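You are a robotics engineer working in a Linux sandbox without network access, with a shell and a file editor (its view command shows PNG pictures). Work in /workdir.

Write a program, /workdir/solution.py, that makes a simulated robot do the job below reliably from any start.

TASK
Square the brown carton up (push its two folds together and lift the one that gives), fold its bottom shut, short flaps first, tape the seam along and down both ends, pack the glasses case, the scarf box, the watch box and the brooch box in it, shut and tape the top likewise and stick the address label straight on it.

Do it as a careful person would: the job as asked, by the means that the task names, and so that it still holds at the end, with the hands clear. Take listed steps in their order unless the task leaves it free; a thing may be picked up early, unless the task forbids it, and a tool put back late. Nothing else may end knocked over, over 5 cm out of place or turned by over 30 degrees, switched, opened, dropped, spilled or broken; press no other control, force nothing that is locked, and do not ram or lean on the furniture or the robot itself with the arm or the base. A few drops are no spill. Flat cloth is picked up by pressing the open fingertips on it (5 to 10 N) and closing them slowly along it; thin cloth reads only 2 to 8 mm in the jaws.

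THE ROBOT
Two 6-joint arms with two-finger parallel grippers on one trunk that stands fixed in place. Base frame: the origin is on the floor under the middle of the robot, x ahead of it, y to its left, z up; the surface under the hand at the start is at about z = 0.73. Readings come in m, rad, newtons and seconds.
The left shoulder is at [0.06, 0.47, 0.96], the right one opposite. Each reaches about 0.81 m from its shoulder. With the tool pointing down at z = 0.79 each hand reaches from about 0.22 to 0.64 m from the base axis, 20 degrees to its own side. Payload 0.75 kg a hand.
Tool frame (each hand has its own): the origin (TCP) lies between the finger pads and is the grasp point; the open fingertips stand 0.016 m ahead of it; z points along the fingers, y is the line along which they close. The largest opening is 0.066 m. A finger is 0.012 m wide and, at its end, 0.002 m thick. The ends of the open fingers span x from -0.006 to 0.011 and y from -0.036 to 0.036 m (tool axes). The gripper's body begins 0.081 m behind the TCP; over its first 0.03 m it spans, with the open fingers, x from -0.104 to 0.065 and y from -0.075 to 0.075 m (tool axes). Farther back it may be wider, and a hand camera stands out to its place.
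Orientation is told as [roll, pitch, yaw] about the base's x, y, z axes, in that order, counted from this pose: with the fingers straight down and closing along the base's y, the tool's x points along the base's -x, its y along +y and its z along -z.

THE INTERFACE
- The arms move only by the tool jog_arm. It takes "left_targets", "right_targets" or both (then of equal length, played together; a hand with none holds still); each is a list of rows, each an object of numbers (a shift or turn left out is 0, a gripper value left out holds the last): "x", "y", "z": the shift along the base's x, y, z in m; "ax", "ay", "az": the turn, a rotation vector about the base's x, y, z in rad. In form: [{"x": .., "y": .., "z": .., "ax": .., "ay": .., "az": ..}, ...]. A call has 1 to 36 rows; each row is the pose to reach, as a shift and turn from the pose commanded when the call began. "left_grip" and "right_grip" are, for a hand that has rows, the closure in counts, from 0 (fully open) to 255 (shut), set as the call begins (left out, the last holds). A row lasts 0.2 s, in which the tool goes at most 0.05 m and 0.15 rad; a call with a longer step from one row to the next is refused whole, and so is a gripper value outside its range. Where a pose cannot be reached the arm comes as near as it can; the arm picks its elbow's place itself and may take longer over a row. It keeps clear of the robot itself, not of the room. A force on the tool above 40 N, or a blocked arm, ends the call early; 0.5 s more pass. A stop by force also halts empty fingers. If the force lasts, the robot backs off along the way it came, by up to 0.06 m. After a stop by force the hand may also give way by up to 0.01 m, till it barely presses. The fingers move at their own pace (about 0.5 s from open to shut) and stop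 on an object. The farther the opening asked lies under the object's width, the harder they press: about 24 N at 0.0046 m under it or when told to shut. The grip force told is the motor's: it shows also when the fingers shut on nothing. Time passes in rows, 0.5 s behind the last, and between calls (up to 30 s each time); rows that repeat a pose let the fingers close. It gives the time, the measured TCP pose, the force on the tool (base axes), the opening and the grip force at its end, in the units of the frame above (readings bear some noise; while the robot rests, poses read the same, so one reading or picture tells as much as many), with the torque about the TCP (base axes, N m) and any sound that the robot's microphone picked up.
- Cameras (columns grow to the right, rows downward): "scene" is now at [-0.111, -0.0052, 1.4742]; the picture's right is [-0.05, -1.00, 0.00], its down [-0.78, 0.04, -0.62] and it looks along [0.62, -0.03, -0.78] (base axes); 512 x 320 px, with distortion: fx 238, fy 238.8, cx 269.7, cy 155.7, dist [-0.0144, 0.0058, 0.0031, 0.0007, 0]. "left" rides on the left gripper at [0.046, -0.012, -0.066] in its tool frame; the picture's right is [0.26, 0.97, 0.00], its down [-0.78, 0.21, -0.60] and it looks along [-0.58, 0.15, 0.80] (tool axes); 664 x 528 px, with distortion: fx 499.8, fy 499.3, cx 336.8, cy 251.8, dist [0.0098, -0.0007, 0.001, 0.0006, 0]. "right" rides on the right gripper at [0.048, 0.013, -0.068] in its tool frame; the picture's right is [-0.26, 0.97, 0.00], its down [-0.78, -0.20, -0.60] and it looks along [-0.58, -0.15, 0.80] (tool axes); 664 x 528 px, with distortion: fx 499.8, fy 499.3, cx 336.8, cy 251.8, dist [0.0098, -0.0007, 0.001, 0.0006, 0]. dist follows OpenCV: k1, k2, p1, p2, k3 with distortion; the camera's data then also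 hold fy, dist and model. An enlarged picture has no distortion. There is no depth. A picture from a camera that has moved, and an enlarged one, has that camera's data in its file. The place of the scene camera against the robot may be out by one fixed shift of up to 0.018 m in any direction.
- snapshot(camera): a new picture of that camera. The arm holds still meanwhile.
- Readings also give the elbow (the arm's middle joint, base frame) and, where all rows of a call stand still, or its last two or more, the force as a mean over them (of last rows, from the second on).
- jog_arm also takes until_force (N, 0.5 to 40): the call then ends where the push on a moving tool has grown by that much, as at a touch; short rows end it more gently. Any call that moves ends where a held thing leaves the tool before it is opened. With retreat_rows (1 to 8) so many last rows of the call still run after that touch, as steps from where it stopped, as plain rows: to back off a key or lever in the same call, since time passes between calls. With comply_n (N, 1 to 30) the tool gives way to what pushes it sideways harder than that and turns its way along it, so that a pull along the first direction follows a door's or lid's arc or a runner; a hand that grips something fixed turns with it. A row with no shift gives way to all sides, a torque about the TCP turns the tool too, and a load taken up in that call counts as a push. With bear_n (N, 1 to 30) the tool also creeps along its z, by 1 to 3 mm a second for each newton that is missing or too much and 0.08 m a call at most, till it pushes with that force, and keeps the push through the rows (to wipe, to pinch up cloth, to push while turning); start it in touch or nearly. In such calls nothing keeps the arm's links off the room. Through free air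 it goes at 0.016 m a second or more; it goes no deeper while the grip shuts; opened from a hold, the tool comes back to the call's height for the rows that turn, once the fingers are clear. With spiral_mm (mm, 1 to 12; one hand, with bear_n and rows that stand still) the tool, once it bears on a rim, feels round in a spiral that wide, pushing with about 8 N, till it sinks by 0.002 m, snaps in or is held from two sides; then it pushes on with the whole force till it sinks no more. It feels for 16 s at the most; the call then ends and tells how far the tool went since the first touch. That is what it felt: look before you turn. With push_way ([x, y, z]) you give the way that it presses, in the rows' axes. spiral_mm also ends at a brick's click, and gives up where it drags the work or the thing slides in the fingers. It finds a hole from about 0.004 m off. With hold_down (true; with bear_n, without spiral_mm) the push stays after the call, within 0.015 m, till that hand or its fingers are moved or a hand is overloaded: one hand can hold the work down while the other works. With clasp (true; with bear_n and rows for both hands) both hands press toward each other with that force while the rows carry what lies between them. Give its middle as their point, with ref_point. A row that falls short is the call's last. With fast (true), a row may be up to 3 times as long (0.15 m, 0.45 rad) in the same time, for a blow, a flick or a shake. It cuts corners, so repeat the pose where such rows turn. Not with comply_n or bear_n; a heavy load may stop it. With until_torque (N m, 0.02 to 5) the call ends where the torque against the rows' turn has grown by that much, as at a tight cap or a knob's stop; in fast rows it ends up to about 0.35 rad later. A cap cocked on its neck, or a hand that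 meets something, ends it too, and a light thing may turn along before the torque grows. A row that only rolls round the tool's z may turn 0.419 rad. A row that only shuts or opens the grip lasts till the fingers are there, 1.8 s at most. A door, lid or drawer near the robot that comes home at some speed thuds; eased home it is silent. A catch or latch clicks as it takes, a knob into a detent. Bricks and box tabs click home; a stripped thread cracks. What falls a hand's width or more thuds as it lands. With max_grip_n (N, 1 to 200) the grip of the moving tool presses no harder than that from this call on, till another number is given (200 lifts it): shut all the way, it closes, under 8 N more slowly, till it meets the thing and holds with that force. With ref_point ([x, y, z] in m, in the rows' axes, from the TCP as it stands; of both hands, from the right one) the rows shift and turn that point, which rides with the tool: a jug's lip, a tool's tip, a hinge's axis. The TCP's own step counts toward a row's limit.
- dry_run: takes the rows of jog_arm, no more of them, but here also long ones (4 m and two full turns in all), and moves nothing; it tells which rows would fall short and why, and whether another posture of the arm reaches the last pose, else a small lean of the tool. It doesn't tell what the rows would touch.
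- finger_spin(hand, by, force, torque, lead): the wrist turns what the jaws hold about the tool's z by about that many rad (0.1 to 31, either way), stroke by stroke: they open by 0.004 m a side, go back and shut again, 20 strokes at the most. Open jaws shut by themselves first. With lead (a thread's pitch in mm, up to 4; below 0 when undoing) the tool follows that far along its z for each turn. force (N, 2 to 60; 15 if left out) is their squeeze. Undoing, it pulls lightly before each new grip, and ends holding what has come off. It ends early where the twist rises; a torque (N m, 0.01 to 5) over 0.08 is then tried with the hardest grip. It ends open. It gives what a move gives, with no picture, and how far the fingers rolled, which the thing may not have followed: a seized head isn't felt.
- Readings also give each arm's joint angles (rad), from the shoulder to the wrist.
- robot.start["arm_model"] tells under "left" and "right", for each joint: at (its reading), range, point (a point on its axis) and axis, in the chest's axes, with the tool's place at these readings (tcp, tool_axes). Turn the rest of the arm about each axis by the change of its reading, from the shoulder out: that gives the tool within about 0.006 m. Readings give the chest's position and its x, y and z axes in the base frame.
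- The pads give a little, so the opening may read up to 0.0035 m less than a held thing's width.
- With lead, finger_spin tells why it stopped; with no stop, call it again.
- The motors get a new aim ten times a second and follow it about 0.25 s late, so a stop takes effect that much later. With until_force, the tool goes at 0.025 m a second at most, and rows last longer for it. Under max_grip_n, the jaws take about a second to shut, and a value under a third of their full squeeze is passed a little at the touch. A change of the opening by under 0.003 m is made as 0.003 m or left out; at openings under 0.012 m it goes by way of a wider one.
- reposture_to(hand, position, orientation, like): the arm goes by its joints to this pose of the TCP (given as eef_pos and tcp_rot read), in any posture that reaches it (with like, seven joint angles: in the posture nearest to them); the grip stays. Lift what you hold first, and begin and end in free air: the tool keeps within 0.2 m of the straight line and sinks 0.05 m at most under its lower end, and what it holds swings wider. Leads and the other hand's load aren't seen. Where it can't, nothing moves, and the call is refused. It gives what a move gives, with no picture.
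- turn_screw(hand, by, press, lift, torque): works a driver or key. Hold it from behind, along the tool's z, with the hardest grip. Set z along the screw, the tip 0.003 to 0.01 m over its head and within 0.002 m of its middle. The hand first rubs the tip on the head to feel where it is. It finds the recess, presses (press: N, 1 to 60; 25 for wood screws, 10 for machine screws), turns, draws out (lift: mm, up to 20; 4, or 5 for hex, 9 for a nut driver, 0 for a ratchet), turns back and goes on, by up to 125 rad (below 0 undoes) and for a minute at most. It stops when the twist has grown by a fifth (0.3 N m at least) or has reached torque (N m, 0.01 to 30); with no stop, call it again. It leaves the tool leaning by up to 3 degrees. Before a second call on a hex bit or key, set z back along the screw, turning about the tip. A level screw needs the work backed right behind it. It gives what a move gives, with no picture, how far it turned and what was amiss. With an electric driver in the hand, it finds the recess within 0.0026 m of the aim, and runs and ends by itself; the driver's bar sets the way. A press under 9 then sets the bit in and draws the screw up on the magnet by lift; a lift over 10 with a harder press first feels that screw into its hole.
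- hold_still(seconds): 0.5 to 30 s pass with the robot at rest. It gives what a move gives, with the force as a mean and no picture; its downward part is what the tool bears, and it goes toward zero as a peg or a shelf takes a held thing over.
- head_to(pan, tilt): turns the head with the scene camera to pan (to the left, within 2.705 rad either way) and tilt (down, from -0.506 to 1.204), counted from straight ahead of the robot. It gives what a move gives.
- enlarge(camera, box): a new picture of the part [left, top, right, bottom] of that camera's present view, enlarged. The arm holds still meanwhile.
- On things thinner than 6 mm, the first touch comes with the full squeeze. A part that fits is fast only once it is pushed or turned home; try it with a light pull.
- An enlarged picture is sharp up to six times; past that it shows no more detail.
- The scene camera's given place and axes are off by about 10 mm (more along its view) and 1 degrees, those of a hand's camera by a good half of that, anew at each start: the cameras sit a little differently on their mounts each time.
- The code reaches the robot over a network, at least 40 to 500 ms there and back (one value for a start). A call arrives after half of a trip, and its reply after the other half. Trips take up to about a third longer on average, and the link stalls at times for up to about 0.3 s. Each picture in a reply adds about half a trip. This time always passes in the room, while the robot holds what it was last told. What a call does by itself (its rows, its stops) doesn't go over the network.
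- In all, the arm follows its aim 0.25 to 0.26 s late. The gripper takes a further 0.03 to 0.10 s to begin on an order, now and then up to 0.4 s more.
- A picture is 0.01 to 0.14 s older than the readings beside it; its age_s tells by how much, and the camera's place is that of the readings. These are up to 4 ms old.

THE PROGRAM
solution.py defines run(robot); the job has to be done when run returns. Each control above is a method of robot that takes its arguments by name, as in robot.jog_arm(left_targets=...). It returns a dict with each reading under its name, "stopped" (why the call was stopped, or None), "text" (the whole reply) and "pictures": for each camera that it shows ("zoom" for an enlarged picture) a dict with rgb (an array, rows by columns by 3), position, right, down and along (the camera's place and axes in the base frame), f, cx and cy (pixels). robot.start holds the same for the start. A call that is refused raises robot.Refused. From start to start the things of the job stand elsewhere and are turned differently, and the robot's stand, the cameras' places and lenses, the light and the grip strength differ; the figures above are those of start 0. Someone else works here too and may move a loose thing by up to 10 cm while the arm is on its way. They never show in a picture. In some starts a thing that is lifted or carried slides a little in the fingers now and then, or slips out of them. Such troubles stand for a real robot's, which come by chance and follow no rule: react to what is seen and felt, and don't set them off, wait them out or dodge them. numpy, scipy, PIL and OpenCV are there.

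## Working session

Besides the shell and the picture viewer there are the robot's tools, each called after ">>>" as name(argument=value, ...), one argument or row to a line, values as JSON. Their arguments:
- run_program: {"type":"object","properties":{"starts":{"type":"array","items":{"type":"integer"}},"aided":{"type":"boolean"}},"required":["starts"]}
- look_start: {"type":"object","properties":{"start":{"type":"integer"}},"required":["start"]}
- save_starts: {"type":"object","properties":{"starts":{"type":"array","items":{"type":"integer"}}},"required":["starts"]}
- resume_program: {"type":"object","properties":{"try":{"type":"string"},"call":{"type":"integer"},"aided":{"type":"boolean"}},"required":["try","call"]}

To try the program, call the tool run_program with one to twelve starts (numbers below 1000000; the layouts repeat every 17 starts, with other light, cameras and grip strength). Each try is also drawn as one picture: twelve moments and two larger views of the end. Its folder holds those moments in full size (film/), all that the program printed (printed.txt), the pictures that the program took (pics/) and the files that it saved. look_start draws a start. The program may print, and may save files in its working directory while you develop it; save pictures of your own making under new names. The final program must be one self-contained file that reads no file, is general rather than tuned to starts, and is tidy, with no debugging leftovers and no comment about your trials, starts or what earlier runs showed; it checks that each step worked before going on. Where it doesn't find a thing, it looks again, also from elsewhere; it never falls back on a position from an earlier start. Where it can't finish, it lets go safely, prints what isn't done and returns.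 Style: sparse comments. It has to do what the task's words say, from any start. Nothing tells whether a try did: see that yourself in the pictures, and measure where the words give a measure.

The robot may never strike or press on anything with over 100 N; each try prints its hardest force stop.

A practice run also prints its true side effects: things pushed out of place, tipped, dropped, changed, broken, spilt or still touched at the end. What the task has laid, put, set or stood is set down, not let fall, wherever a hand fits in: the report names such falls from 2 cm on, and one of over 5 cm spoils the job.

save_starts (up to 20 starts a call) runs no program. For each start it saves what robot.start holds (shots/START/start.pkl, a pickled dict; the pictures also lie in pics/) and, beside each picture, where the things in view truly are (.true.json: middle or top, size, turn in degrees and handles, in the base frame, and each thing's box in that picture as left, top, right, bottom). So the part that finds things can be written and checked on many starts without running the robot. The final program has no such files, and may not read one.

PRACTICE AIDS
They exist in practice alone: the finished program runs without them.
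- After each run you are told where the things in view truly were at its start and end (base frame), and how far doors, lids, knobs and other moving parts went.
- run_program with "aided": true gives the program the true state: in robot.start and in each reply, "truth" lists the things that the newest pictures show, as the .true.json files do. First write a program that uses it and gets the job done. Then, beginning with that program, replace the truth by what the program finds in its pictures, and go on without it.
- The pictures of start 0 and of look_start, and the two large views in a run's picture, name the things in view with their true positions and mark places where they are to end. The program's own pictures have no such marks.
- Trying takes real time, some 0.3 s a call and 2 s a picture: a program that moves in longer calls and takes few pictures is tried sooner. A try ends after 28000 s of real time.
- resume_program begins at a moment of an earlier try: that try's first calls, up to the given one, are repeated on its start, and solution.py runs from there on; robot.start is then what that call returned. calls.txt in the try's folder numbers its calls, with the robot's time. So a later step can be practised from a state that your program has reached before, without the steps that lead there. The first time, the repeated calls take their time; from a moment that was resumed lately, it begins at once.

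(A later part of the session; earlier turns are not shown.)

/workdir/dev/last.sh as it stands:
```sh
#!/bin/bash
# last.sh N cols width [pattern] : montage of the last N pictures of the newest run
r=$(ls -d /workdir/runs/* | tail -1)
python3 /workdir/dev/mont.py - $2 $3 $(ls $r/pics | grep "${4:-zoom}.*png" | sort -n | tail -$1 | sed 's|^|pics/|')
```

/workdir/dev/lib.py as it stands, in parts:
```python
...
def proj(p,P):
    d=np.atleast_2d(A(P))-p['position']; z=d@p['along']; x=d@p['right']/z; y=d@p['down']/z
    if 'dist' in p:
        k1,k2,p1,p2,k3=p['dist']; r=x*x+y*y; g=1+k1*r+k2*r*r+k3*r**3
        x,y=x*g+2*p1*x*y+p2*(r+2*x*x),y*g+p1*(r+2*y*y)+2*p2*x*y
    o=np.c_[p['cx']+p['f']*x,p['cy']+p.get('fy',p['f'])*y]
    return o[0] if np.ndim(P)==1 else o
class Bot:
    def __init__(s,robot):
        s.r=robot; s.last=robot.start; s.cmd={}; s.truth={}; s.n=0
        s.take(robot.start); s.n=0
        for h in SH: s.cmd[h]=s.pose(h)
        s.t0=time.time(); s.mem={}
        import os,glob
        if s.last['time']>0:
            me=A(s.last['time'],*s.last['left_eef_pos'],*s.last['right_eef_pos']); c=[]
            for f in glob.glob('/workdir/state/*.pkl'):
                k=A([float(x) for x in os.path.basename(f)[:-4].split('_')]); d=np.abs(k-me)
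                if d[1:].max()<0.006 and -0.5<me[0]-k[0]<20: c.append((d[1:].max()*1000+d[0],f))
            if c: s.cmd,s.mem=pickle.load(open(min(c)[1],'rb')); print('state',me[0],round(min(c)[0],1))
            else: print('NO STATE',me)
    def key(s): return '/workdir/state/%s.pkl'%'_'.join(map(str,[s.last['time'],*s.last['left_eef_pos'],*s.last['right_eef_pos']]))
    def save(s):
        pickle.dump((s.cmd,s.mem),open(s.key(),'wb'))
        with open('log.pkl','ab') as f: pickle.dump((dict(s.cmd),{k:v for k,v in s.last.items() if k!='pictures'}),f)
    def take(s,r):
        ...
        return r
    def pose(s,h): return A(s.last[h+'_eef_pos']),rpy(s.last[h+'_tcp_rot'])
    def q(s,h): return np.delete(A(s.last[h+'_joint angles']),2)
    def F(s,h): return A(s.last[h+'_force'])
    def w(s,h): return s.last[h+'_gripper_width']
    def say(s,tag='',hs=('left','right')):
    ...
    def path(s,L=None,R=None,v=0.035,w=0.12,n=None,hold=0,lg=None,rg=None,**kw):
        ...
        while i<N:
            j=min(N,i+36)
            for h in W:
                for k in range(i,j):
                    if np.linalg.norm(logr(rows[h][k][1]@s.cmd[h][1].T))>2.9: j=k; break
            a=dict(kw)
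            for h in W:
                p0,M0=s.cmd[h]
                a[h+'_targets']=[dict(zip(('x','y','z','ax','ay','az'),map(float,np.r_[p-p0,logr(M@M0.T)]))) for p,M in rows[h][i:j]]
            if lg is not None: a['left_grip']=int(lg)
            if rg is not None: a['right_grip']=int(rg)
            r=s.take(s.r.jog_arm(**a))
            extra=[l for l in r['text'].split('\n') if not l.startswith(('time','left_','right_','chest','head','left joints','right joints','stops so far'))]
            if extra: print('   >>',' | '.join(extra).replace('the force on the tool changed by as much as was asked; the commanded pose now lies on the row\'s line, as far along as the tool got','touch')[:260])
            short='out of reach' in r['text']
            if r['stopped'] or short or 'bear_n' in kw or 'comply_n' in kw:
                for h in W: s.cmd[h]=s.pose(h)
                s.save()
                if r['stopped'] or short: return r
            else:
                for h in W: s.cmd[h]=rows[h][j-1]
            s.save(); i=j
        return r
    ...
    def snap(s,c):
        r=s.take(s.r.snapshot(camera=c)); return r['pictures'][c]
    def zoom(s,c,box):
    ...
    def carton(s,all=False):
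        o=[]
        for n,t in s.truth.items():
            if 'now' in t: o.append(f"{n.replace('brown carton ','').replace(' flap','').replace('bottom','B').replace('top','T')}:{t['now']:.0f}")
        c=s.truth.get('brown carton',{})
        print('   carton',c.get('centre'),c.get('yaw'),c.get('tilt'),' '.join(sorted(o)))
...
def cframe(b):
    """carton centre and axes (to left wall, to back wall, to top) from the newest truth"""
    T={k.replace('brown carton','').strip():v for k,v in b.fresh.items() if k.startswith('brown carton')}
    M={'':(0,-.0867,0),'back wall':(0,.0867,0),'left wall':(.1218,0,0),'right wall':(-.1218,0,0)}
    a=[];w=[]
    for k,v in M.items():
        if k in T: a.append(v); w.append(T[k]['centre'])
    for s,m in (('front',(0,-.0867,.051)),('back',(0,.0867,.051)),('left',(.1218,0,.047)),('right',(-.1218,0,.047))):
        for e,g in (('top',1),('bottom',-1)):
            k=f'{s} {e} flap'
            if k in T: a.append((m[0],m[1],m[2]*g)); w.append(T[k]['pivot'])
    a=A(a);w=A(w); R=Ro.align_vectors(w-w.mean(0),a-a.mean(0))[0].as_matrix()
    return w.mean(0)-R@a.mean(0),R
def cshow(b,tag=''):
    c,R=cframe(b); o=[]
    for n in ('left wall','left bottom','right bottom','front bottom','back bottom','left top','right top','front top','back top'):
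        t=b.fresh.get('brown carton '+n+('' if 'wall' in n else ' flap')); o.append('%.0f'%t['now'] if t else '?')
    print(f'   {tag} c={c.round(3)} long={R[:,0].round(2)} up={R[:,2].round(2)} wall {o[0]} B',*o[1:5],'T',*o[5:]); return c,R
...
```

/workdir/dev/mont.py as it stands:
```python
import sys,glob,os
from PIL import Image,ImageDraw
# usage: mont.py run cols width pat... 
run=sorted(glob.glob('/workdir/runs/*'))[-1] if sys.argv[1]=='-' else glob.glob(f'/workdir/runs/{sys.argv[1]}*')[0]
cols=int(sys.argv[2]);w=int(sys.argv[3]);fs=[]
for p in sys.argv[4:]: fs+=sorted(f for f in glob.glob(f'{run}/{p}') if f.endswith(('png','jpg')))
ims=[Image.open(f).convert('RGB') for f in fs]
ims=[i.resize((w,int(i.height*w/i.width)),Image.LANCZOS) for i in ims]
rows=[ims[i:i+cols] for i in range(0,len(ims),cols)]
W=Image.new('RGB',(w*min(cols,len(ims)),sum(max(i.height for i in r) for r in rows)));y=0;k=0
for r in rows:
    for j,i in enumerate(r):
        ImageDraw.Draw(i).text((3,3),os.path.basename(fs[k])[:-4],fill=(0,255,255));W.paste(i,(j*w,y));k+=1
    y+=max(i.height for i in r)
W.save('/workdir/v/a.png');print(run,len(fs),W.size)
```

```bash
mkdir -p /workdir/src; cd /workdir; cat > src/10_geometry.py <<'E'
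"""Squares, folds, tapes, packs and labels a carton with two arms."""
import cv2
import numpy as np
from scipy.optimize import least_squares, minimize
from scipy.spatial.transform import Rotation

HANDS = ("left", "right")
SIDE = {"left": 1, "right": -1}
TABLE = 0.73
X, Y, Z = np.eye(3)
DOWN = np.diag([-1.0, 1.0, -1.0])
rad = np.radians


class Failed(Exception):
    """A step did not work and trying again has not helped."""


def vec(*a):
    return np.array(a[0] if len(a) == 1 else a, float)


def norm(v):
    return float(np.linalg.norm(v))


def unit(v):
    return vec(v) / norm(v)


def wrap(a, period=2 * np.pi):
    return (a + period / 2) % period - period / 2


def heading(a):
    return vec(np.cos(a), np.sin(a), 0)


def bearing(v):
    return float(np.arctan2(v[1], v[0]))


def turn(v):
    return Rotation.from_rotvec(v).as_matrix()


def rotvec(R):
    return Rotation.from_matrix(R).as_rotvec()


def spin(axis, a):
    """Rotation matrices about base axis 0, 1 or 2."""
    a = np.asarray(a, float)
    R = np.zeros(a.shape + (3, 3))
    i, j = (axis + 1) % 3, (axis + 2) % 3
    R[..., axis, axis] = 1
    R[..., i, i] = R[..., j, j] = np.cos(a)
    R[..., j, i] = np.sin(a)
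    R[..., i, j] = -np.sin(a)
    return R


def rx(a):
    return spin(0, a)


def ry(a):
    return spin(1, a)


def rz(a):
    return spin(2, a)


def facing(z, x):
    """Tool axes with the fingers along z and the tool's x as near x as can be."""
    z = unit(z)
    x = unit(x - z * (x @ z))
    return np.c_[x, np.cross(z, x), z]


def tip_at(point, R):
    return point - 0.016 * R[:, 2], R


def between(a, b, t):
    return a[0] + (b[0] - a[0]) * t, turn(rotvec(b[1] @ a[1].T) * t) @ a[1]


# Arm kinematics

LOWER = vec(-3.054, -1.815, 0.035, -3.054, 0.15, -3.054)
UPPER = vec(3.054, 1.2217, 3.106, 3.054, 2.199, 3.054)
STIFFNESS = vec(62, 220, 200, 20, 40, 15)
UPPER_ARM = vec(0.0595, 0, 0.3)


def shoulder(hand):
    return vec(0.06, 0.47 * SIDE[hand], 0.96)


def chain(hand, q):
    """TCP, tool axes, elbow and wrist for one or many sets of joint angles."""
    q, s = np.asarray(q), -SIDE[hand]
    R = rz(s * q[..., 0]) @ ry(q[..., 1])
    elbow = shoulder(hand) + R @ UPPER_ARM
    R = R @ ry(q[..., 2])
    wrist = elbow + 0.3 * R[..., 2]
    R = R @ rz(s * q[..., 3]) @ ry(q[..., 4]) @ rz(s * q[..., 5])
    return wrist + 0.2 * R[..., 2], R, elbow, wrist


def forward(hand, q):
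    return chain(hand, q)[:2]


def inverse(hand, p, R):
    """Joint angles for a pose; the arm is stretched toward one that is too far."""
    w = p - 0.2 * R[:, 2] - shoulder(hand)
    link, kink = norm(UPPER_ARM), np.arctan2(UPPER_ARM[0], UPPER_ARM[2])
    bend = np.arccos(np.clip((w @ w - link ** 2 - 0.09) / (0.6 * link), -1, 1))
    lean = np.arctan2(norm(w[:2]), w[2]) - np.arctan2(0.3 * np.sin(bend), link + 0.3 * np.cos(bend))
    M = (rz(bearing(w)) @ ry(lean + bend)).T @ R
    s = -SIDE[hand]
    return vec(s * bearing(w), lean - kink, bend + kink, s * np.arctan2(M[1, 2], M[0, 2]),
               np.arccos(np.clip(M[2, 2], -1, 1)), s * np.arctan2(M[2, 1], -M[2, 0]))


def slack(hand, pose):
    """How far, in rad, the nearest joint is from its end or the arm from being stretched."""
    q = inverse(hand, *pose)
    return min((q - LOWER).min(), (UPPER - q).min(), (q[2] - 0.33) / 2)


def pressing(hand, pose, force, point=None):
    """The pose to command so that the soft arm, held at this pose, exerts this force."""
    q = inverse(hand, *pose)
    p, R = forward(hand, q)
    local = np.zeros(3) if point is None else R.T @ (point - p)
    ps, Rs = forward(hand, q + np.eye(6) * 1e-5)
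    torque = (ps + Rs @ local - p - R @ local) @ force / 1e-5
    return forward(hand, q + torque / STIFFNESS)


# Clearance: the arm is a set of balls, the room a set of upright boxes

HAND_BALLS = vec([(0, s * y, z, r) for s in (-1, 1) for y, z, r in
                  ((0.028, 0.006, 0.012), (0.034, -0.02, 0.018), (0.04, -0.05, 0.026), (0.05, -0.1, 0.03))]
                 + [(0, 0, -0.1, 0.035), (-0.05, 0, -0.1, 0.03), (-0.08, 0, -0.1, 0.028),
                    (0.046, 0, -0.072, 0.024), (0, 0, -0.15, 0.042), (0, 0, -0.2, 0.042)])


def balls(hand, q, load=()):
    p, R, elbow, wrist = chain(hand, np.atleast_2d(q))
    local = np.vstack([HAND_BALLS, *load])
    t = np.linspace(0, 0.85, 6)[:, None]
    centres = np.concatenate([p[:, None] + np.einsum("nij,kj->nki", R, local[:, :3]),
                              elbow[:, None] + t * (wrist - elbow)[:, None]], 1)
    return centres, np.r_[local[:, 3], np.full(len(t), 0.04)]


def block(centre, yaw, half_x, half_y, top):
    return vec(centre[0], centre[1], yaw, half_x, half_y, top)


def gap_to_blocks(centres, radii, blocks):
    b = vec(blocks)
    d = centres[..., None, :2] - b[:, :2]
    c, s = np.cos(b[:, 2]), np.sin(b[:, 2])
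    out = np.stack([abs(d[..., 0] * c + d[..., 1] * s) - b[:, 3], abs(d[..., 1] * c - d[..., 0] * s) - b[:, 4],
                    centres[..., None, 2] - b[:, 5]])
    gap = np.linalg.norm(np.maximum(out, 0), axis=0) + np.minimum(out.max(0), 0)
    return (gap.min(-1) - radii).min(-1)


def gap_between(a, b):
    d = np.linalg.norm(a[0][:, :, None] - b[0][:, None], axis=-1) - a[1][:, None] - b[1]
    return d.min((1, 2))


def joint_line(points, step):
    out = [points[0][None]]
    for a, b in zip(points, points[1:]):
        n = int(abs(b - a).max() / step) + 1
        out.append(a + (b - a) * np.arange(1, n + 1)[:, None] / n)
    return np.vstack(out)
E
cat > dev/optcal.py <<'E'
import numpy as np
exec(open('/workdir/src/10_geometry.py').read())
np.set_printoptions(precision=2,suppress=True,linewidth=150)
g=np.random.default_rng(1)
CAM={'left':(vec(0.046,-0.012,-0.066),np.c_[[.26,.97,0],[-.78,.21,-.6],[-.58,.15,.8]]),'right':(vec(0.048,0.013,-0.068),np.c_[[-.26,.97,0],[-.78,-.2,-.6],[-.58,-.15,.8]])}
N=40; P=np.c_[g.uniform(.3,.66,N),np.r_[g.uniform(-.5,0,N//2),g.uniform(-.05,.25,N//2)],g.uniform(.73,.77,N)]
blocks=[block((0,0),0,2,2,.86),block((1.62,0),0,1,2,1.0),block((-.8,0),0,1,2,.93),block((-1,0),0,1.05,.3,2)]
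def see(h,q,x,P):
    i=HANDS.index(h); p,R=forward(h,q+x[6*i:6*i+6]); m=x[12+6*i:18+6*i]; c,M=CAM[h]
    d=(P-(p+R@(c+m[:3])))@(R@M@turn(m[3:])); return 500*d[:,:2]/d[:,2:],d[:,2]
def info(f,vis):
    J=np.zeros((N,2,30+3*N)); u0=f(np.zeros(30),P)
    for k in range(30): J[:,:,k]=(f(np.eye(30)[k]*1e-6,P)-u0)/1e-6
    for k in range(3): J[np.arange(N),:,30+3*np.arange(N)+k]=(f(np.zeros(30),P+np.eye(3)[k]*1e-6)-u0)/1e-6
    J=J[vis].reshape(-1,30+3*N); return J.T@J/1.5**2
cand=[]
while len(cand)<500:
    h=HANDS[len(cand)%2]; T=vec(g.uniform(.42,.55),g.uniform(-.25,.12),.74); t=g.uniform(0,.85); a=g.uniform(-np.pi,np.pi)
    d=vec(np.sin(t)*np.cos(a),np.sin(t)*np.sin(a),-np.cos(t)); Rc=facing(d,g.normal(size=3)); c,M=CAM[h]; U,_,V=np.linalg.svd(M); R=Rc@(U@V).T
    p=T-d*g.uniform(.27,.45)-R@c
    if slack(h,(p,R))<.15: continue
    q=inverse(h,p,R)
    if abs(q[5])>2.4 or abs(q[3])>2.2 or q[4]<.4 or gap_to_blocks(*balls(h,q),blocks)[0]<0: continue
    u,z=see(h,q,np.zeros(30),P); vis=(abs(u[:,0])<320)&(u[:,1]>-240)&(u[:,1]<130)&(z>0)&(z<.6)
    cand.append((h,q,info(lambda x,P:see(h,q,x,P)[0],vis),vis.sum()))
Rs=np.c_[[0,-1,0],[-.78,0,-.62],[.62,0,-.78]]
def sc(x,P): d=(P-vec(-.11,0,1.47)-x[24:27])@(Rs@turn(x[27:])); return 700*d[:,:2]/d[:,2:]
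sig=np.r_[[.015,.012,.012,.04,.03,.06]*2,([.005]*3+[.01]*3)*2,[.015]*3,[.02]*3,[1]*(3*N)]
H0=np.diag(1/sig**2)+info(sc,np.ones(N,bool))
W=[]
for i,h in enumerate(HANDS):
    s=SIDE[h]
    for p,R in ((vec(.42,.1*s,.76),DOWN),(vec(.42,-.1,.9),facing(vec(0,-s,-.1),-Z)),(vec(.42,-.1,.9),facing(vec(.3,-s*.6,-.7),-X))):
        q=inverse(h,p,R); J=np.zeros((3,30+3*N)); J[:,6*i:6*i+6]=(forward(h,q+np.eye(6)*1e-6)[0]-forward(h,q)[0]).T/1e-6; W.append(J)
W=np.vstack(W)
cost=lambda H:np.trace(W@np.linalg.solve(H,W.T))/6
sel=[]
K=6
for k in range(2*K):
    H=H0+sum(cand[i][2] for i in sel); sel.append(min((i for i in range(k%2,len(cand),2) if i not in sel),key=lambda i:cost(H+cand[i][2])))
for it in range(2):
    for k in range(2*K):
        H=H0+sum(cand[i][2] for j,i in enumerate(sel) if j!=k); sel[k]=min((i for i in range(k%2,len(cand),2) if i not in sel[:k]+sel[k+1:]),key=lambda i:cost(H+cand[i][2]))
    print('rms mm',1e3*cost(H0+sum(cand[i][2] for i in sel))**.5)
import itertools
for h in HANDS:
    Q=[cand[i][1] for i in sel if cand[i][0]==h]; q0=vec(.7,.3,1.4,0,1.4,.7)
    best=min(itertools.permutations(Q),key=lambda o:sum(abs(a-b).max() for a,b in zip((q0,)+o,o+(q0,))))
    print(h,[tuple(np.round(q,2).tolist()) for q in best]); print([forward(h,q)[0].round(2).tolist() for q in best])
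print([cand[i][3] for i in sel])
E
OMP_NUM_THREADS=1 python3 dev/optcal.py
```

```text
rms mm 0.6693249138822065
rms mm 0.6517171445030611
left [(0.11, -0.28, 2.42, 1.01, 1.16, -0.3), (1.33, 0.92, 0.89, -1.2, 1.72, -1.37), (1.33, -0.1, 2.16, -1.02, 1.24, -0.49), (1.03, 0.3, 1.93, -1.6, 0.4, -0.43), (0.45, 0.44, 1.44, 0.97, 0.75, 2.37), (1.12, 0.69, 0.96, 0.1, 1.03, 1.13)]
[[0.28, 0.29, 0.98], [0.36, 0.01, 0.96], [0.29, 0.21, 1.01], [0.4, 0.06, 0.93], [0.54, 0.11, 1.0], [0.32, -0.1, 0.95]]
right [(0.27, 0.72, 1.27, 1.14, 1.66, 0.23), (0.22, -0.51, 2.61, 1.64, 0.7, 0.59), (-0.1, 0.04, 1.79, 0.41, 1.62, -0.64), (0.82, 0.27, 1.62, -0.2, 0.86, -1.31), (1.17, 0.93, 0.92, -1.23, 1.67, -1.93), (1.38, 0.33, 1.81, -1.51, 0.72, -2.12)]
[[0.46, -0.17, 0.96], [0.33, -0.28, 1.03], [0.37, -0.42, 1.01], [0.42, -0.13, 0.96], [0.44, -0.06, 0.95], [0.29, 0.03, 0.97]]
[np.int64(17), np.int64(20), np.int64(23), np.int64(25), np.int64(19), np.int64(13), np.int64(20), np.int64(28), np.int64(25), np.int64(25), np.int64(22), np.int64(21)]
```

```bash
cd /workdir; cat > src/20_rig.py <<'E'


# Cameras

class View:
    """A picture with the place and axes (right, down, along) of its camera."""

    def __init__(self, picture):
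        self.rgb = np.ascontiguousarray(picture["rgb"], np.uint8)
        self.place = vec(picture["position"])
        u, _, v = np.linalg.svd(np.c_[picture["right"], picture["down"], picture["along"]])
        self.axes = u @ v
        self.focal = vec(picture["f"], picture.get("fy", picture["f"]))
        self.middle = vec(picture["cx"], picture["cy"])
        self.dist = vec(picture.get("dist", np.zeros(5)))

    def pixel(self, points):
        d = (np.asarray(points, float) - self.place) @ self.axes
        x, y = np.moveaxis(np.clip(d[..., :2] / np.maximum(d[..., 2:], 1e-3), -2, 2), -1, 0)
        k1, k2, p1, p2, k3 = self.dist
        r = x * x + y * y
        g = 1 + k1 * r + k2 * r ** 2 + k3 * r ** 3
        bent = [x * g + 2 * p1 * x * y + p2 * (r + 2 * x * x), y * g + 2 * p2 * x * y + p1 * (r + 2 * y * y)]
        return np.stack(bent, -1) * self.focal + self.middle

    def sees(self, points, margin=2):
        uv = self.pixel(points)
        return ((uv > margin) & (uv < vec(self.rgb.shape[1::-1]) - 1 - margin)).all(-1)

    def sample(self, grid, image=None):
        uv = self.pixel(grid).astype(np.float32)
        return cv2.remap(self.rgb if image is None else image, uv[..., 0], uv[..., 1], cv2.INTER_LINEAR)


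def plane(origin, down, right, rows, cols):
    return origin + np.arange(rows)[:, None, None] * down + np.arange(cols)[:, None] * right


# Motion

ROOM = {"table": block((0, 0), 0, 3, 3, TABLE), "platform": block((-0.83, 0), 0, 1, 1, 0.85),
        "mast": block((-1, 0), 0, 1, 0.25, 2), "back": block((1.66, 0), 0, 1, 3, 0.98),
        "left base": block((0.06, 0.47), 0, 0.06, 0.06, 0.98), "right base": block((0.06, -0.47), 0, 0.06, 0.06, 0.98)}
PARK = {"left": (vec(0.32, 0.5, 1.02), DOWN), "right": (vec(0.3, -0.64, 1.02), DOWN)}


class Rig:
    """Moves the arms in true coordinates and takes pictures with corrected cameras."""

    def __init__(self, robot):
        self.robot, self.now = robot, robot.start
        self.offset = {h: np.zeros(6) for h in HANDS}
        self.askew = {c: np.zeros(6) for c in HANDS + ("scene",)}
        self.sent = {h: self.reading(h) for h in HANDS}
        self.aim = dict(self.sent)
        self.trim = {h: np.zeros(6) for h in HANDS}
        self.unsure = set(HANDS)
        self.load = {h: () for h in HANDS}
        self.blocks = dict(ROOM, clutter=block((0, 0), 0, 3, 3, 0.82))
        self.mount, self.overview = {}, None
        for h in HANDS:
            view, (p, R) = View(robot.start["pictures"][h]), self.reading(h)
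            self.mount[h] = R.T @ (view.place - p), R.T @ view.axes

    def reading(self, hand):
        return vec(self.now[hand + "_eef_pos"]), Rotation.from_euler("xyz", self.now[hand + "_tcp_rot"]).as_matrix() @ DOWN

    def joints(self, hand):
        return np.delete(vec(self.now[hand + "_joint angles"]), 2) + self.offset[hand]

    def pose(self, hand):
        return forward(hand, self.joints(hand))

    def width(self, hand):
        return self.now[hand + "_gripper_width"]

    def as_read(self, hand, pose):
        p, R = forward(hand, inverse(hand, *pose) - self.offset[hand])
        return p + self.trim[hand][:3], turn(self.trim[hand][3:]) @ R

    def as_true(self, hand, pose):
        p, R = pose[0] - self.trim[hand][:3], turn(-self.trim[hand][3:]) @ pose[1]
        return forward(hand, inverse(hand, p, R) + self.offset[hand])

    def follow(self, ways, speed=0.03, swing=0.12, rest=0, grips=None, **options):
        """Leads the hands through equally long lists of poses. Tells why they stopped early, if they did."""
        rows = {h: [self.sent[h]] for h in ways}
        for poses in zip(*ways.values()):
            legs = {h: (rows[h][-1], self.as_read(h, pose)) for h, pose in zip(ways, poses)}
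            n = 1 + int(max(max(norm(b[0] - a[0]) / speed, norm(rotvec(b[1] @ a[1].T)) / swing) for a, b in legs.values()))
            for h, (a, b) in legs.items():
                rows[h] += [between(a, b, (i + 1) / n) for i in range(n)]
        rows = {h: r[1:] + r[-1:] * rest for h, r in rows.items()}
        for h, opening in (grips or {}).items():
            options[h + "_grip"] = int(round(255 * (1 - np.clip(opening / 0.066, 0, 1))))
        while any(rows.values()):
            n = min(next((i for i, (_, R) in enumerate(r) if i == 36 or norm(rotvec(R @ self.sent[h][1].T)) > 2.8), len(r))
                    for h, r in rows.items())
            for h, r in rows.items():
                p0, R0 = self.sent[h]
                options[h + "_targets"] = [dict(zip(("x", "y", "z", "ax", "ay", "az"), np.r_[p - p0, rotvec(R @ R0.T)].tolist()))
                                           for p, R in r[:n]]
            self.now = self.robot.jog_arm(**options)
            why = self.now["stopped"] or ("out of reach" if "out of reach" in self.now["text"] else None)
            if why:
                for h in ways:
                    self.sent[h] = self.reading(h)
                    self.aim[h] = self.as_true(h, self.sent[h])
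                    self.unsure.add(h)
                return why
            for h, r in rows.items():
                self.sent[h], rows[h] = r[n - 1], r[n:]
        for h, way in ways.items():
            self.aim[h] = way[-1]
        return None

    def line(self, hand, *poses, grip=None, **options):
        return self.follow({hand: poses}, grips=None if grip is None else {hand: grip}, **options)

    def shift(self, hand, by, **options):
        return self.line(hand, (self.aim[hand][0] + by, self.aim[hand][1]), **options)

    def grip(self, hand, opening, rest=3, **options):
        self.line(hand, self.aim[hand], grip=opening, rest=rest, **options)
        return self.width(hand)

    def settle(self, *hands, within=0.0025):
        """Takes out what friction and sag leave between the aimed and the reached pose."""
        for _ in range(4):
            misses = {h: np.r_[self.aim[h][0] - self.pose(h)[0], rotvec(self.aim[h][1] @ self.pose(h)[1].T)] for h in hands}
            off = [h for h in hands if norm(misses[h][:3]) > within or norm(misses[h][3:]) > 12 * within]
            if not off:
                return
            for h in off:
                self.trim[h] = np.clip(self.trim[h] + misses[h], -vec(1, 1, 1, 4, 4, 4) * 0.025, vec(1, 1, 1, 4, 4, 4) * 0.025)
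            self.follow({h: [self.aim[h]] for h in off}, rest=1)

    def resync(self, hand):
        """After a stop the commanded pose is not known exactly, so it is set anew."""
        p, R = self.reading(hand)
        try:
            self.now = self.robot.reposture_to(hand=hand, position=p.tolist(), orientation=list(self.now[hand + "_tcp_rot"]),
                                               like=list(self.now[hand + "_joint angles"]))
        except self.robot.Refused:
            return
        self.sent[hand], self.trim[hand] = (p, R), np.zeros(6)
        self.aim[hand] = self.as_true(hand, (p, R))
        self.unsure.discard(hand)

    def route(self, hand, goal, beside):
        other = HANDS[1 - HANDS.index(hand)]
        still = balls(other, beside, self.load[other])
        start = inverse(hand, *self.aim[hand])

        def gaps(q):
            moving = balls(hand, q, self.load[hand])
            return np.minimum(gap_to_blocks(*moving, list(self.blocks.values())), gap_between(moving, still))

        ends, rng = gaps(vec(start, goal)) - 0.004, np.random.default_rng(0)
        up = vec(0, -0.25, 0, 0, 0, 0)
        tries = [[start + up * a, goal + up * b] for a, b in ((0, 0), (0, 1), (1, 0), (1, 1), (2, 1), (1, 2), (2, 2))]
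        for spread in np.linspace(0.1, 0.9, 500):
            tries.append([start + (goal - start) * t + up + rng.normal(0, spread, 6) for t in (0.25, 0.75)])
        for vias in tries:
            q = joint_line([start, *[v if norm(v - e) == 0 else np.clip(v, LOWER + 0.12, UPPER - 0.12)
                                     for v, e in zip(vias, (start, goal))], goal], 0.035)
            need = np.minimum(np.minimum(ends[0] + 0.08 * abs(q - start).max(1), ends[1] + 0.08 * abs(q - goal).max(1)), 0.02)
            if q[:, 2].min() > min(0.33, start[2], goal[2]) - 0.01 and (gaps(q) > need).all():
                return q
        raise Failed(f"no free way for the {hand} arm")

    def travel(self, goals, pace=1.0, grips=None, **options):
        """Brings hands to poses through free air, by their joints."""
        for h in self.unsure & set(goals):
            self.resync(h)
        at, routes = {h: inverse(h, *self.aim[h]) for h in HANDS}, {}
        for h, pose in goals.items():
            at[h] = inverse(h, *pose)
            routes[h] = self.route(h, at[h], at[HANDS[1 - HANDS.index(h)]])
            self.trim[h] = np.zeros(6)
        n, timed = 1, {}
        for h, q in routes.items():
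            p, R = forward(h, q)
            cost = np.max([np.linalg.norm(np.diff(p, axis=0), axis=1) / 0.043, abs(np.diff(q, axis=0)).max(1) / 0.17,
                           Rotation.from_matrix(R[1:] @ R[:-1].transpose(0, 2, 1)).magnitude() / 0.135], 0)
            timed[h] = np.r_[0, np.cumsum(cost + 1e-9)] / pace
            n = max(n, int(timed[h][-1]) + 1)
        rows = {h: np.c_[tuple(np.interp(np.linspace(0, t[-1], n + 1)[1:], t, c) for c in routes[h].T)] for h, t in timed.items()}
        together = len(rows) == 1 or gap_between(*[balls(h, rows[h], self.load[h]) for h in HANDS]).min() > 0.02
        for group in [list(rows)] if together else [[h] for h in rows]:
            why = self.follow({h: list(zip(*forward(h, rows[h]))) for h in group}, speed=0.049, swing=0.148, rest=1,
                              grips={h: g for h, g in (grips or {}).items() if h in group}, **options)
            if why:
                return why
        return None

    def go(self, hand, pose, grip=None, **options):
        return self.travel({hand: pose}, grips=None if grip is None else {hand: grip}, **options)

    def park(self, *hands):
        self.travel({h: PARK[h] for h in hands})

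    def camera(self, name, given, offset=None, askew=None):
        """Where a camera truly is. Given is its told place and axes or, on a hand, the arm's read joints."""
        e = self.askew[name] if askew is None else askew
        if name == "scene":
            return given[0] + e[:3], turn(e[3:]) @ given[1]
        p, R = forward(name, given + (self.offset[name] if offset is None else offset))
        return p + R @ (self.mount[name][0] + e[:3]), R @ turn(e[3:]) @ self.mount[name][1]

    def corrected(self, name, picture):
        view = View(picture)
        view.name, view.given = name, (view.place, view.axes)
        if name != "scene":
            R = view.axes @ self.mount[name][1].T
            view.given = inverse(name, view.place - R @ self.mount[name][0], R)
        view.place, view.axes = self.camera(name, view.given)
        return view

    def look(self, name):
        return self.corrected(name, self.robot.snapshot(camera=name)["pictures"][name])

    def zoom(self, point, times):
        """An enlarged picture of the scene camera round a point."""
        if self.overview is None:
            self.overview = self.look("scene")
        size = vec(self.overview.rgb.shape[1::-1])
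        half = size / times / 2
        uv = np.clip(self.overview.pixel(point), half, size - 1 - half)
        reply = self.robot.enlarge(camera="scene", box=[int(v) for v in np.r_[uv - half, uv + half]])
        return self.corrected("scene", reply["pictures"]["zoom"])
E
cat > src/30_calibration.py <<'E'


# Calibration: joint offsets and camera mounts from what all three cameras see of the table

SURVEY = {"left": vec((0.11, -0.28, 2.42, 1.01, 1.16, -0.3), (1.33, 0.92, 0.89, -1.2, 1.72, -1.37),
                      (1.33, -0.1, 2.16, -1.02, 1.24, -0.49), (1.03, 0.3, 1.93, -1.6, 0.4, -0.43),
                      (0.45, 0.44, 1.44, 0.97, 0.75, 2.37), (1.12, 0.69, 0.96, 0.1, 1.03, 1.13)),
          "right": vec((0.27, 0.72, 1.27, 1.14, 1.66, 0.23), (0.22, -0.51, 2.61, 1.64, 0.7, 0.59),
                       (-0.1, 0.04, 1.79, 0.41, 1.62, -0.64), (0.82, 0.27, 1.62, -0.2, 0.86, -1.31),
                       (1.17, 0.93, 0.92, -1.23, 1.67, -1.93), (1.38, 0.33, 1.81, -1.51, 0.72, -2.12))}


def survey(rig):
    rig.now = rig.robot.head_to(pan=-0.15, tilt=0.87)
    rig.park(*HANDS)
    views = [rig.zoom(vec(0.48, y, TABLE), 3.3) for y in (0.12, -0.33)]
    for hand in HANDS:
        for q in SURVEY[hand]:
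            rig.go(hand, forward(hand, q), grip=0.066)
            views.append(rig.look(hand))
        rig.park(hand)
    return views
E
cat > dev/env.py <<'E'
"""dev harness: loads src/*.py into this namespace and adds state saving and truth"""
import glob,os,pickle,time,sys
for _f in sorted(glob.glob('/workdir/src/*.py')): exec(compile(open(_f).read(),_f,'exec'))
np.set_printoptions(precision=3,suppress=True,linewidth=170)
deg=np.degrees
class Spy:
    def __init__(s,robot):
        s._r=robot; s.start=robot.start; s.Refused=robot.Refused; s.n=0; s.truth={}; s.fresh={}; s.last=robot.start; s.log=[]; s._take(robot.start)
    def _take(s,r):
        if 'left_eef_pos' in r: s.last=r
        for t in r.get('truth') or []: s.truth[t['name']]=t
        if r.get('truth') and r.get('pictures'): s.fresh={t['name']:t for t in r['truth']}
    def __getattr__(s,k):
        f=getattr(s._r,k)
        def g(**kw):
            s.n+=1
            try: r=f(**kw)
            except s.Refused as e: print(f'   [{s.n}] REFUSED {k}',str(e)[:200]); raise
            s._take(r)
            extra=[l for l in r['text'].split('\n') if l and not l.startswith(('time','left_','right_','chest','head','left joints','right joints','stops so far'))]
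            if extra and k not in('snapshot','enlarge','head_to'): print(f'   [{s.n}]>>',' | '.join(extra).replace('the force on the tool changed by as much as was asked; the commanded pose now lies on the row\'s line, as far along as the tool got','touch')[:200])
            return r
        return g
def _key(r): return vec(r['time'],*r['left_eef_pos'],*r['right_eef_pos'])
def mark(rig,name):
    spy=rig.robot; rig.now=spy.hold_still(seconds=0.5)
    d={k:v for k,v in rig.__dict__.items() if k!='robot'}
    pickle.dump((d,spy.n,spy.truth),open('/workdir/state/%s.pkl'%'_'.join(map(str,_key(rig.now))),'wb')); print(f'MARK {name} call {spy.n} t={rig.now["time"]}')
def begin(robot,cls=None):
    spy=Spy(robot); cls=cls or Rig
    if robot.start['time']==0: return cls(spy)
    me=_key(robot.start); c=[]
    for f in glob.glob('/workdir/state/*.pkl'):
        d=abs(vec([float(x) for x in os.path.basename(f)[:-4].split('_')])-me)
        if d[1:].max()<0.006 and d[0]<30: c.append((round(d[1:].max()*1000+d[0],1),-os.path.getmtime(f),f))
    d,spy.n,t=pickle.load(open(min(c)[2],'rb')); spy.truth={**t,**spy.truth}; print('resumed, mismatch',min(c)[0])
    rig=cls.__new__(cls); rig.__dict__.update(d); rig.robot=spy; rig.now=robot.start; return rig
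def say(rig,tag='',hs=HANDS):
    for h in hs:
        p,R=rig.pose(h)
        print(f"[{rig.robot.n}] {tag} {h[0]} p={p} e={((p-rig.aim[h][0])*1000).round()} er={deg(rotvec(R@rig.aim[h][1].T)).round()} F={vec(rig.now[h+'_force']).round()} w={rig.width(h)}".replace(". "," ").replace(".]","]").replace("  "," "))
def cframe(rig):
    """carton centre and axes (to left wall, to back wall, to top) from the newest truth"""
    T={k.replace('brown carton','').strip():v for k,v in rig.robot.fresh.items() if k.startswith('brown carton')}
    M={'':(0,-.0867,0),'back wall':(0,.0867,0),'left wall':(.1218,0,0),'right wall':(-.1218,0,0)}
    a=[];w=[]
    for k,v in M.items():
        if k in T: a.append(v); w.append(T[k]['centre'])
    for s,m in (('front',(0,-.0867,.051)),('back',(0,.0867,.051)),('left',(.1218,0,.047)),('right',(-.1218,0,.047))):
        for e,g in (('top',1),('bottom',-1)):
            k=f'{s} {e} flap'
            if k in T: a.append((m[0],m[1],m[2]*g)); w.append(T[k]['pivot'])
    a=vec(a);w=vec(w); R=Rotation.align_vectors(w-w.mean(0),a-a.mean(0))[0].as_matrix()
    return w.mean(0)-R@a.mean(0),R
def cshow(rig,tag=''):
    c,R=cframe(rig); o=[]; F=rig.robot.fresh
    for n in ('left wall','left bottom','right bottom','front bottom','back bottom','left top','right top','front top','back top'):
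        t=F.get('brown carton '+n+('' if 'wall' in n else ' flap'))
        if n=='left wall' and not t: t=F.get('brown carton right wall')
        o.append('%.0f'%t['now'] if t else '?')
    print(f'   {tag} c={c} long={R[:,0].round(2)} up={R[:,2].round(2)} wall {o[0]} B',*o[1:5],'T',*o[5:]); return c,R
E
cat > dev/step.py <<'E'
from env import *
def run(robot):
    rig=begin(robot); t=time.time(); go=rig.go; E=[]
    def go2(h,pose,**kw):
        go(h,pose,**kw); E.append((h,inverse(h,*pose),rig.joints(h))); say(rig,'',[h])
    rig.go=go2
    views=survey(rig); del rig.go
    pickle.dump((views,rig.mount,rig.robot.truth,E),open('views.pkl','wb'))
    mark(rig,'surveyed'); print('real',time.time()-t)
E
rm -f state/*
```

```text
(no output)
```

>>> run_program(
  starts=[1],
  aided=true,
)

```text
start 1: the program ran to its end; ended at 82 s after 37 calls; force stops 0; side effects: none; picture: runs/021_start1/film.png
truly, at the start (base frame, m): brown carton middle [0.437, -0.145, 0.732], turned -90.0 degrees; glasses case middle [0.403, 0.105, 0.748], turned -89.0 degrees; brown carton inside top [0.392, -0.145, 0.818], turned -90.0 degrees; scarf box middle [0.487, 0.105, 0.745], turned -92.0 degrees; watch box middle [0.303, 0.233, 0.75], turned -132.0 degrees; brooch box middle [0.282, 0.145, 0.744], turned -100.0 degrees; address label middle [0.6, 0.115, 0.805], turned -90.0 degrees; brown carton back bottom flap middle [0.343, -0.315, 0.742], turned to 0.0 degrees (shut 90.0, open 0.0); brown carton back wall middle [0.437, -0.315, 0.742], turned to 178.0 degrees (shut 90.0, open 0.0); brown carton front bottom flap middle [0.343, -0.145, 0.732], turned to 0.0 degrees (shut 90.0, open 0.0); brown carton left bottom flap middle [0.347, -0.11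, 0.739], turned to 0.0 degrees (shut 90.0, open 0.0); brown carton left wall middle [0.437, -0.11, 0.739], turned to 2.0 degrees (shut 90.0, open 0.0); brown carton back top flap middle [0.531, -0.315, 0.742], turned to 0.0 degrees (shut 90.0, open 0.0); brown carton front top flap middle [0.531, -0.145, 0.732], turned to 0.0 degrees (shut 90.0, open 0.0); brown carton left top flap middle [0.527, -0.11, 0.739], turned to 0.0 degrees (shut 90.0, open 0.0); red tape gun middle [0.451, -0.566, 0.759], turned 10.0 degrees
truly, at the end (base frame, m): brown carton middle [0.437, -0.145, 0.732], turned -90.0 degrees; glasses case middle [0.403, 0.105, 0.748], turned -89.0 degrees; brown carton inside top [0.392, -0.145, 0.818], turned -90.0 degrees; scarf box middle [0.487, 0.105, 0.745], turned -92.0 degrees; watch box middle [0.303, 0.233, 0.75], turned -132.0 degrees; brooch box middle [0.282, 0.145, 0.744], turned -100.0 degrees; address label middle [0.6, 0.115, 0.805], turned -90.0 degrees; battery pack middle [0.342, 0.49, 0.753], turned -86.0 degrees; red tape gun middle [0.451, -0.566, 0.759], turned 10.0 degrees; purple turntable middle [0.332, 0.655, 0.739], turned -90.0 degrees; side rail middle [0.517, 0.512, 0.747], turned -90.0 degrees; side rail middle [0.517, 0.462, 0.747], turned -90.0 degrees; light bar middle [0.517, 0.411, 0.752], turned 0.0 degrees; bar rest middle [0.517, 0.4, 0.736], turned -90.0 degrees; light bar middle [0.517, 0.359, 0.752], turned 0.0 degrees; orange t-shirt middle [0.54, -0.809, 0.76], its own corners (two of the hem, then the upper outer ends) [[0.554, -0.843, 0.737], [0.557, -0.816, 0.731], [0.625, -0.751, 0.731], [0.439, -0.837, 0.731]], the middle of its top edge [0.522, -0.765, 0.732], 21% lying open
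truly, parts that move: brown carton back bottom flap turns from 90 (shut) to 0 (open) degrees: 0 at the start, 0 to 0 on the way, 0 at the end; brown carton back wall turns from 90 (shut) to 0 (open) degrees: 178 at the start, 178 to 178 on the way, 178 at the end; brown carton front bottom flap turns from 90 (shut) to 0 (open) degrees: 0 at the start, 0 to 0 on the way, 0 at the end; brown carton left bottom flap turns from 90 (shut) to 0 (open) degrees: 0 at the start, 0 to 0 on the way, 0 at the end; brown carton left wall turns from 90 (shut) to 0 (open) degrees: 2 at the start, 2 to 2 on the way, 2 at the end; brown carton back top flap turns from 90 (shut) to 0 (open) degrees: 0 at the start, 0 to 0 on the way, 0 at the end; brown carton front top flap turns from 90 (shut) to 0 (open) degrees: 0 at the start, 0 to 0 on the way, 0 at the end; brown carton left top flap turns from 90 (shut) to 0 (open) degrees: 0 at the start, 0 to 0 on the way, 0 at the end
[8] l p=[0.283 0.29 0.976] e=[-1 1 -2] er=[ 0 0 -0] F=[0 1 2] w=0.066
[11] l p=[0.36 0.008 0.95 ] e=[ -3 -0 -11] er=[ 1 1 -0] F=[-2 8 1] w=0.066
[13] l p=[0.29 0.214 1  ] e=[ 0 2 -5] er=[1 1 0] F=[ 0 -3 -0] w=0.066
[15] l p=[0.396 0.061 0.926] e=[-3 4 -8] er=[1 1 0] F=[-3 3 1] w=0.066
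[18] l p=[0.533 0.116 0.986] e=[ -3  1 -11] er=[ 1 1 -0] F=[-4 2 -0] w=0.066
[20] l p=[ 0.315 -0.098 0.941] e=[ -2  2 -11] er=[1 1 0] F=[-3 8 -1] w=0.066
[23] r p=[ 0.458 -0.171 0.946] e=[-3 0 -9] er=[-1 1 0] F=[-5 -1 0] w=0.066
[25] r p=[ 0.325 -0.278 1.024] e=[-0 1 -5] er=[-0 1 0] F=[3 1 0] w=0.066
[27] r p=[ 0.369 -0.421 1.002] e=[-3 1 -4] er=[-0 1 -0] F=[-4 1 -2] w=0.066
[29] r p=[ 0.419 -0.132 0.949] e=[-4 -7 -8] er=[-1 1 -0] F=[-3 -3 0] w=0.066
[31] r p=[ 0.437 -0.059 0.942] e=[-2 -1 -9] er=[-1 1 0] F=[-4 -8 1] w=0.066
[33] r p=[0.291 0.023 0.959] e=[ 1 -1 -16] er=[-2 1 -0] F=[ 0 6 -2] w=0.066
MARK surveyed call 37 t=81.7
real 58.370511293411255
```

```bash
cd /workdir; dev/last.sh 14 5 330 '\(left\|right\|zoom\)'; head -8 $(ls -d runs/* | tail -1)/calls.txt
```

```text
/workdir/runs/021_start1 14 (1650, 786)
1 1.6 s head_to
2 2.7 s reposture_to
3 3.8 s reposture_to
4 7.0 s jog_arm
5 7.4 s snapshot
6 7.9 s enlarge
7 8.5 s enlarge
8 11.1 s jog_arm
```

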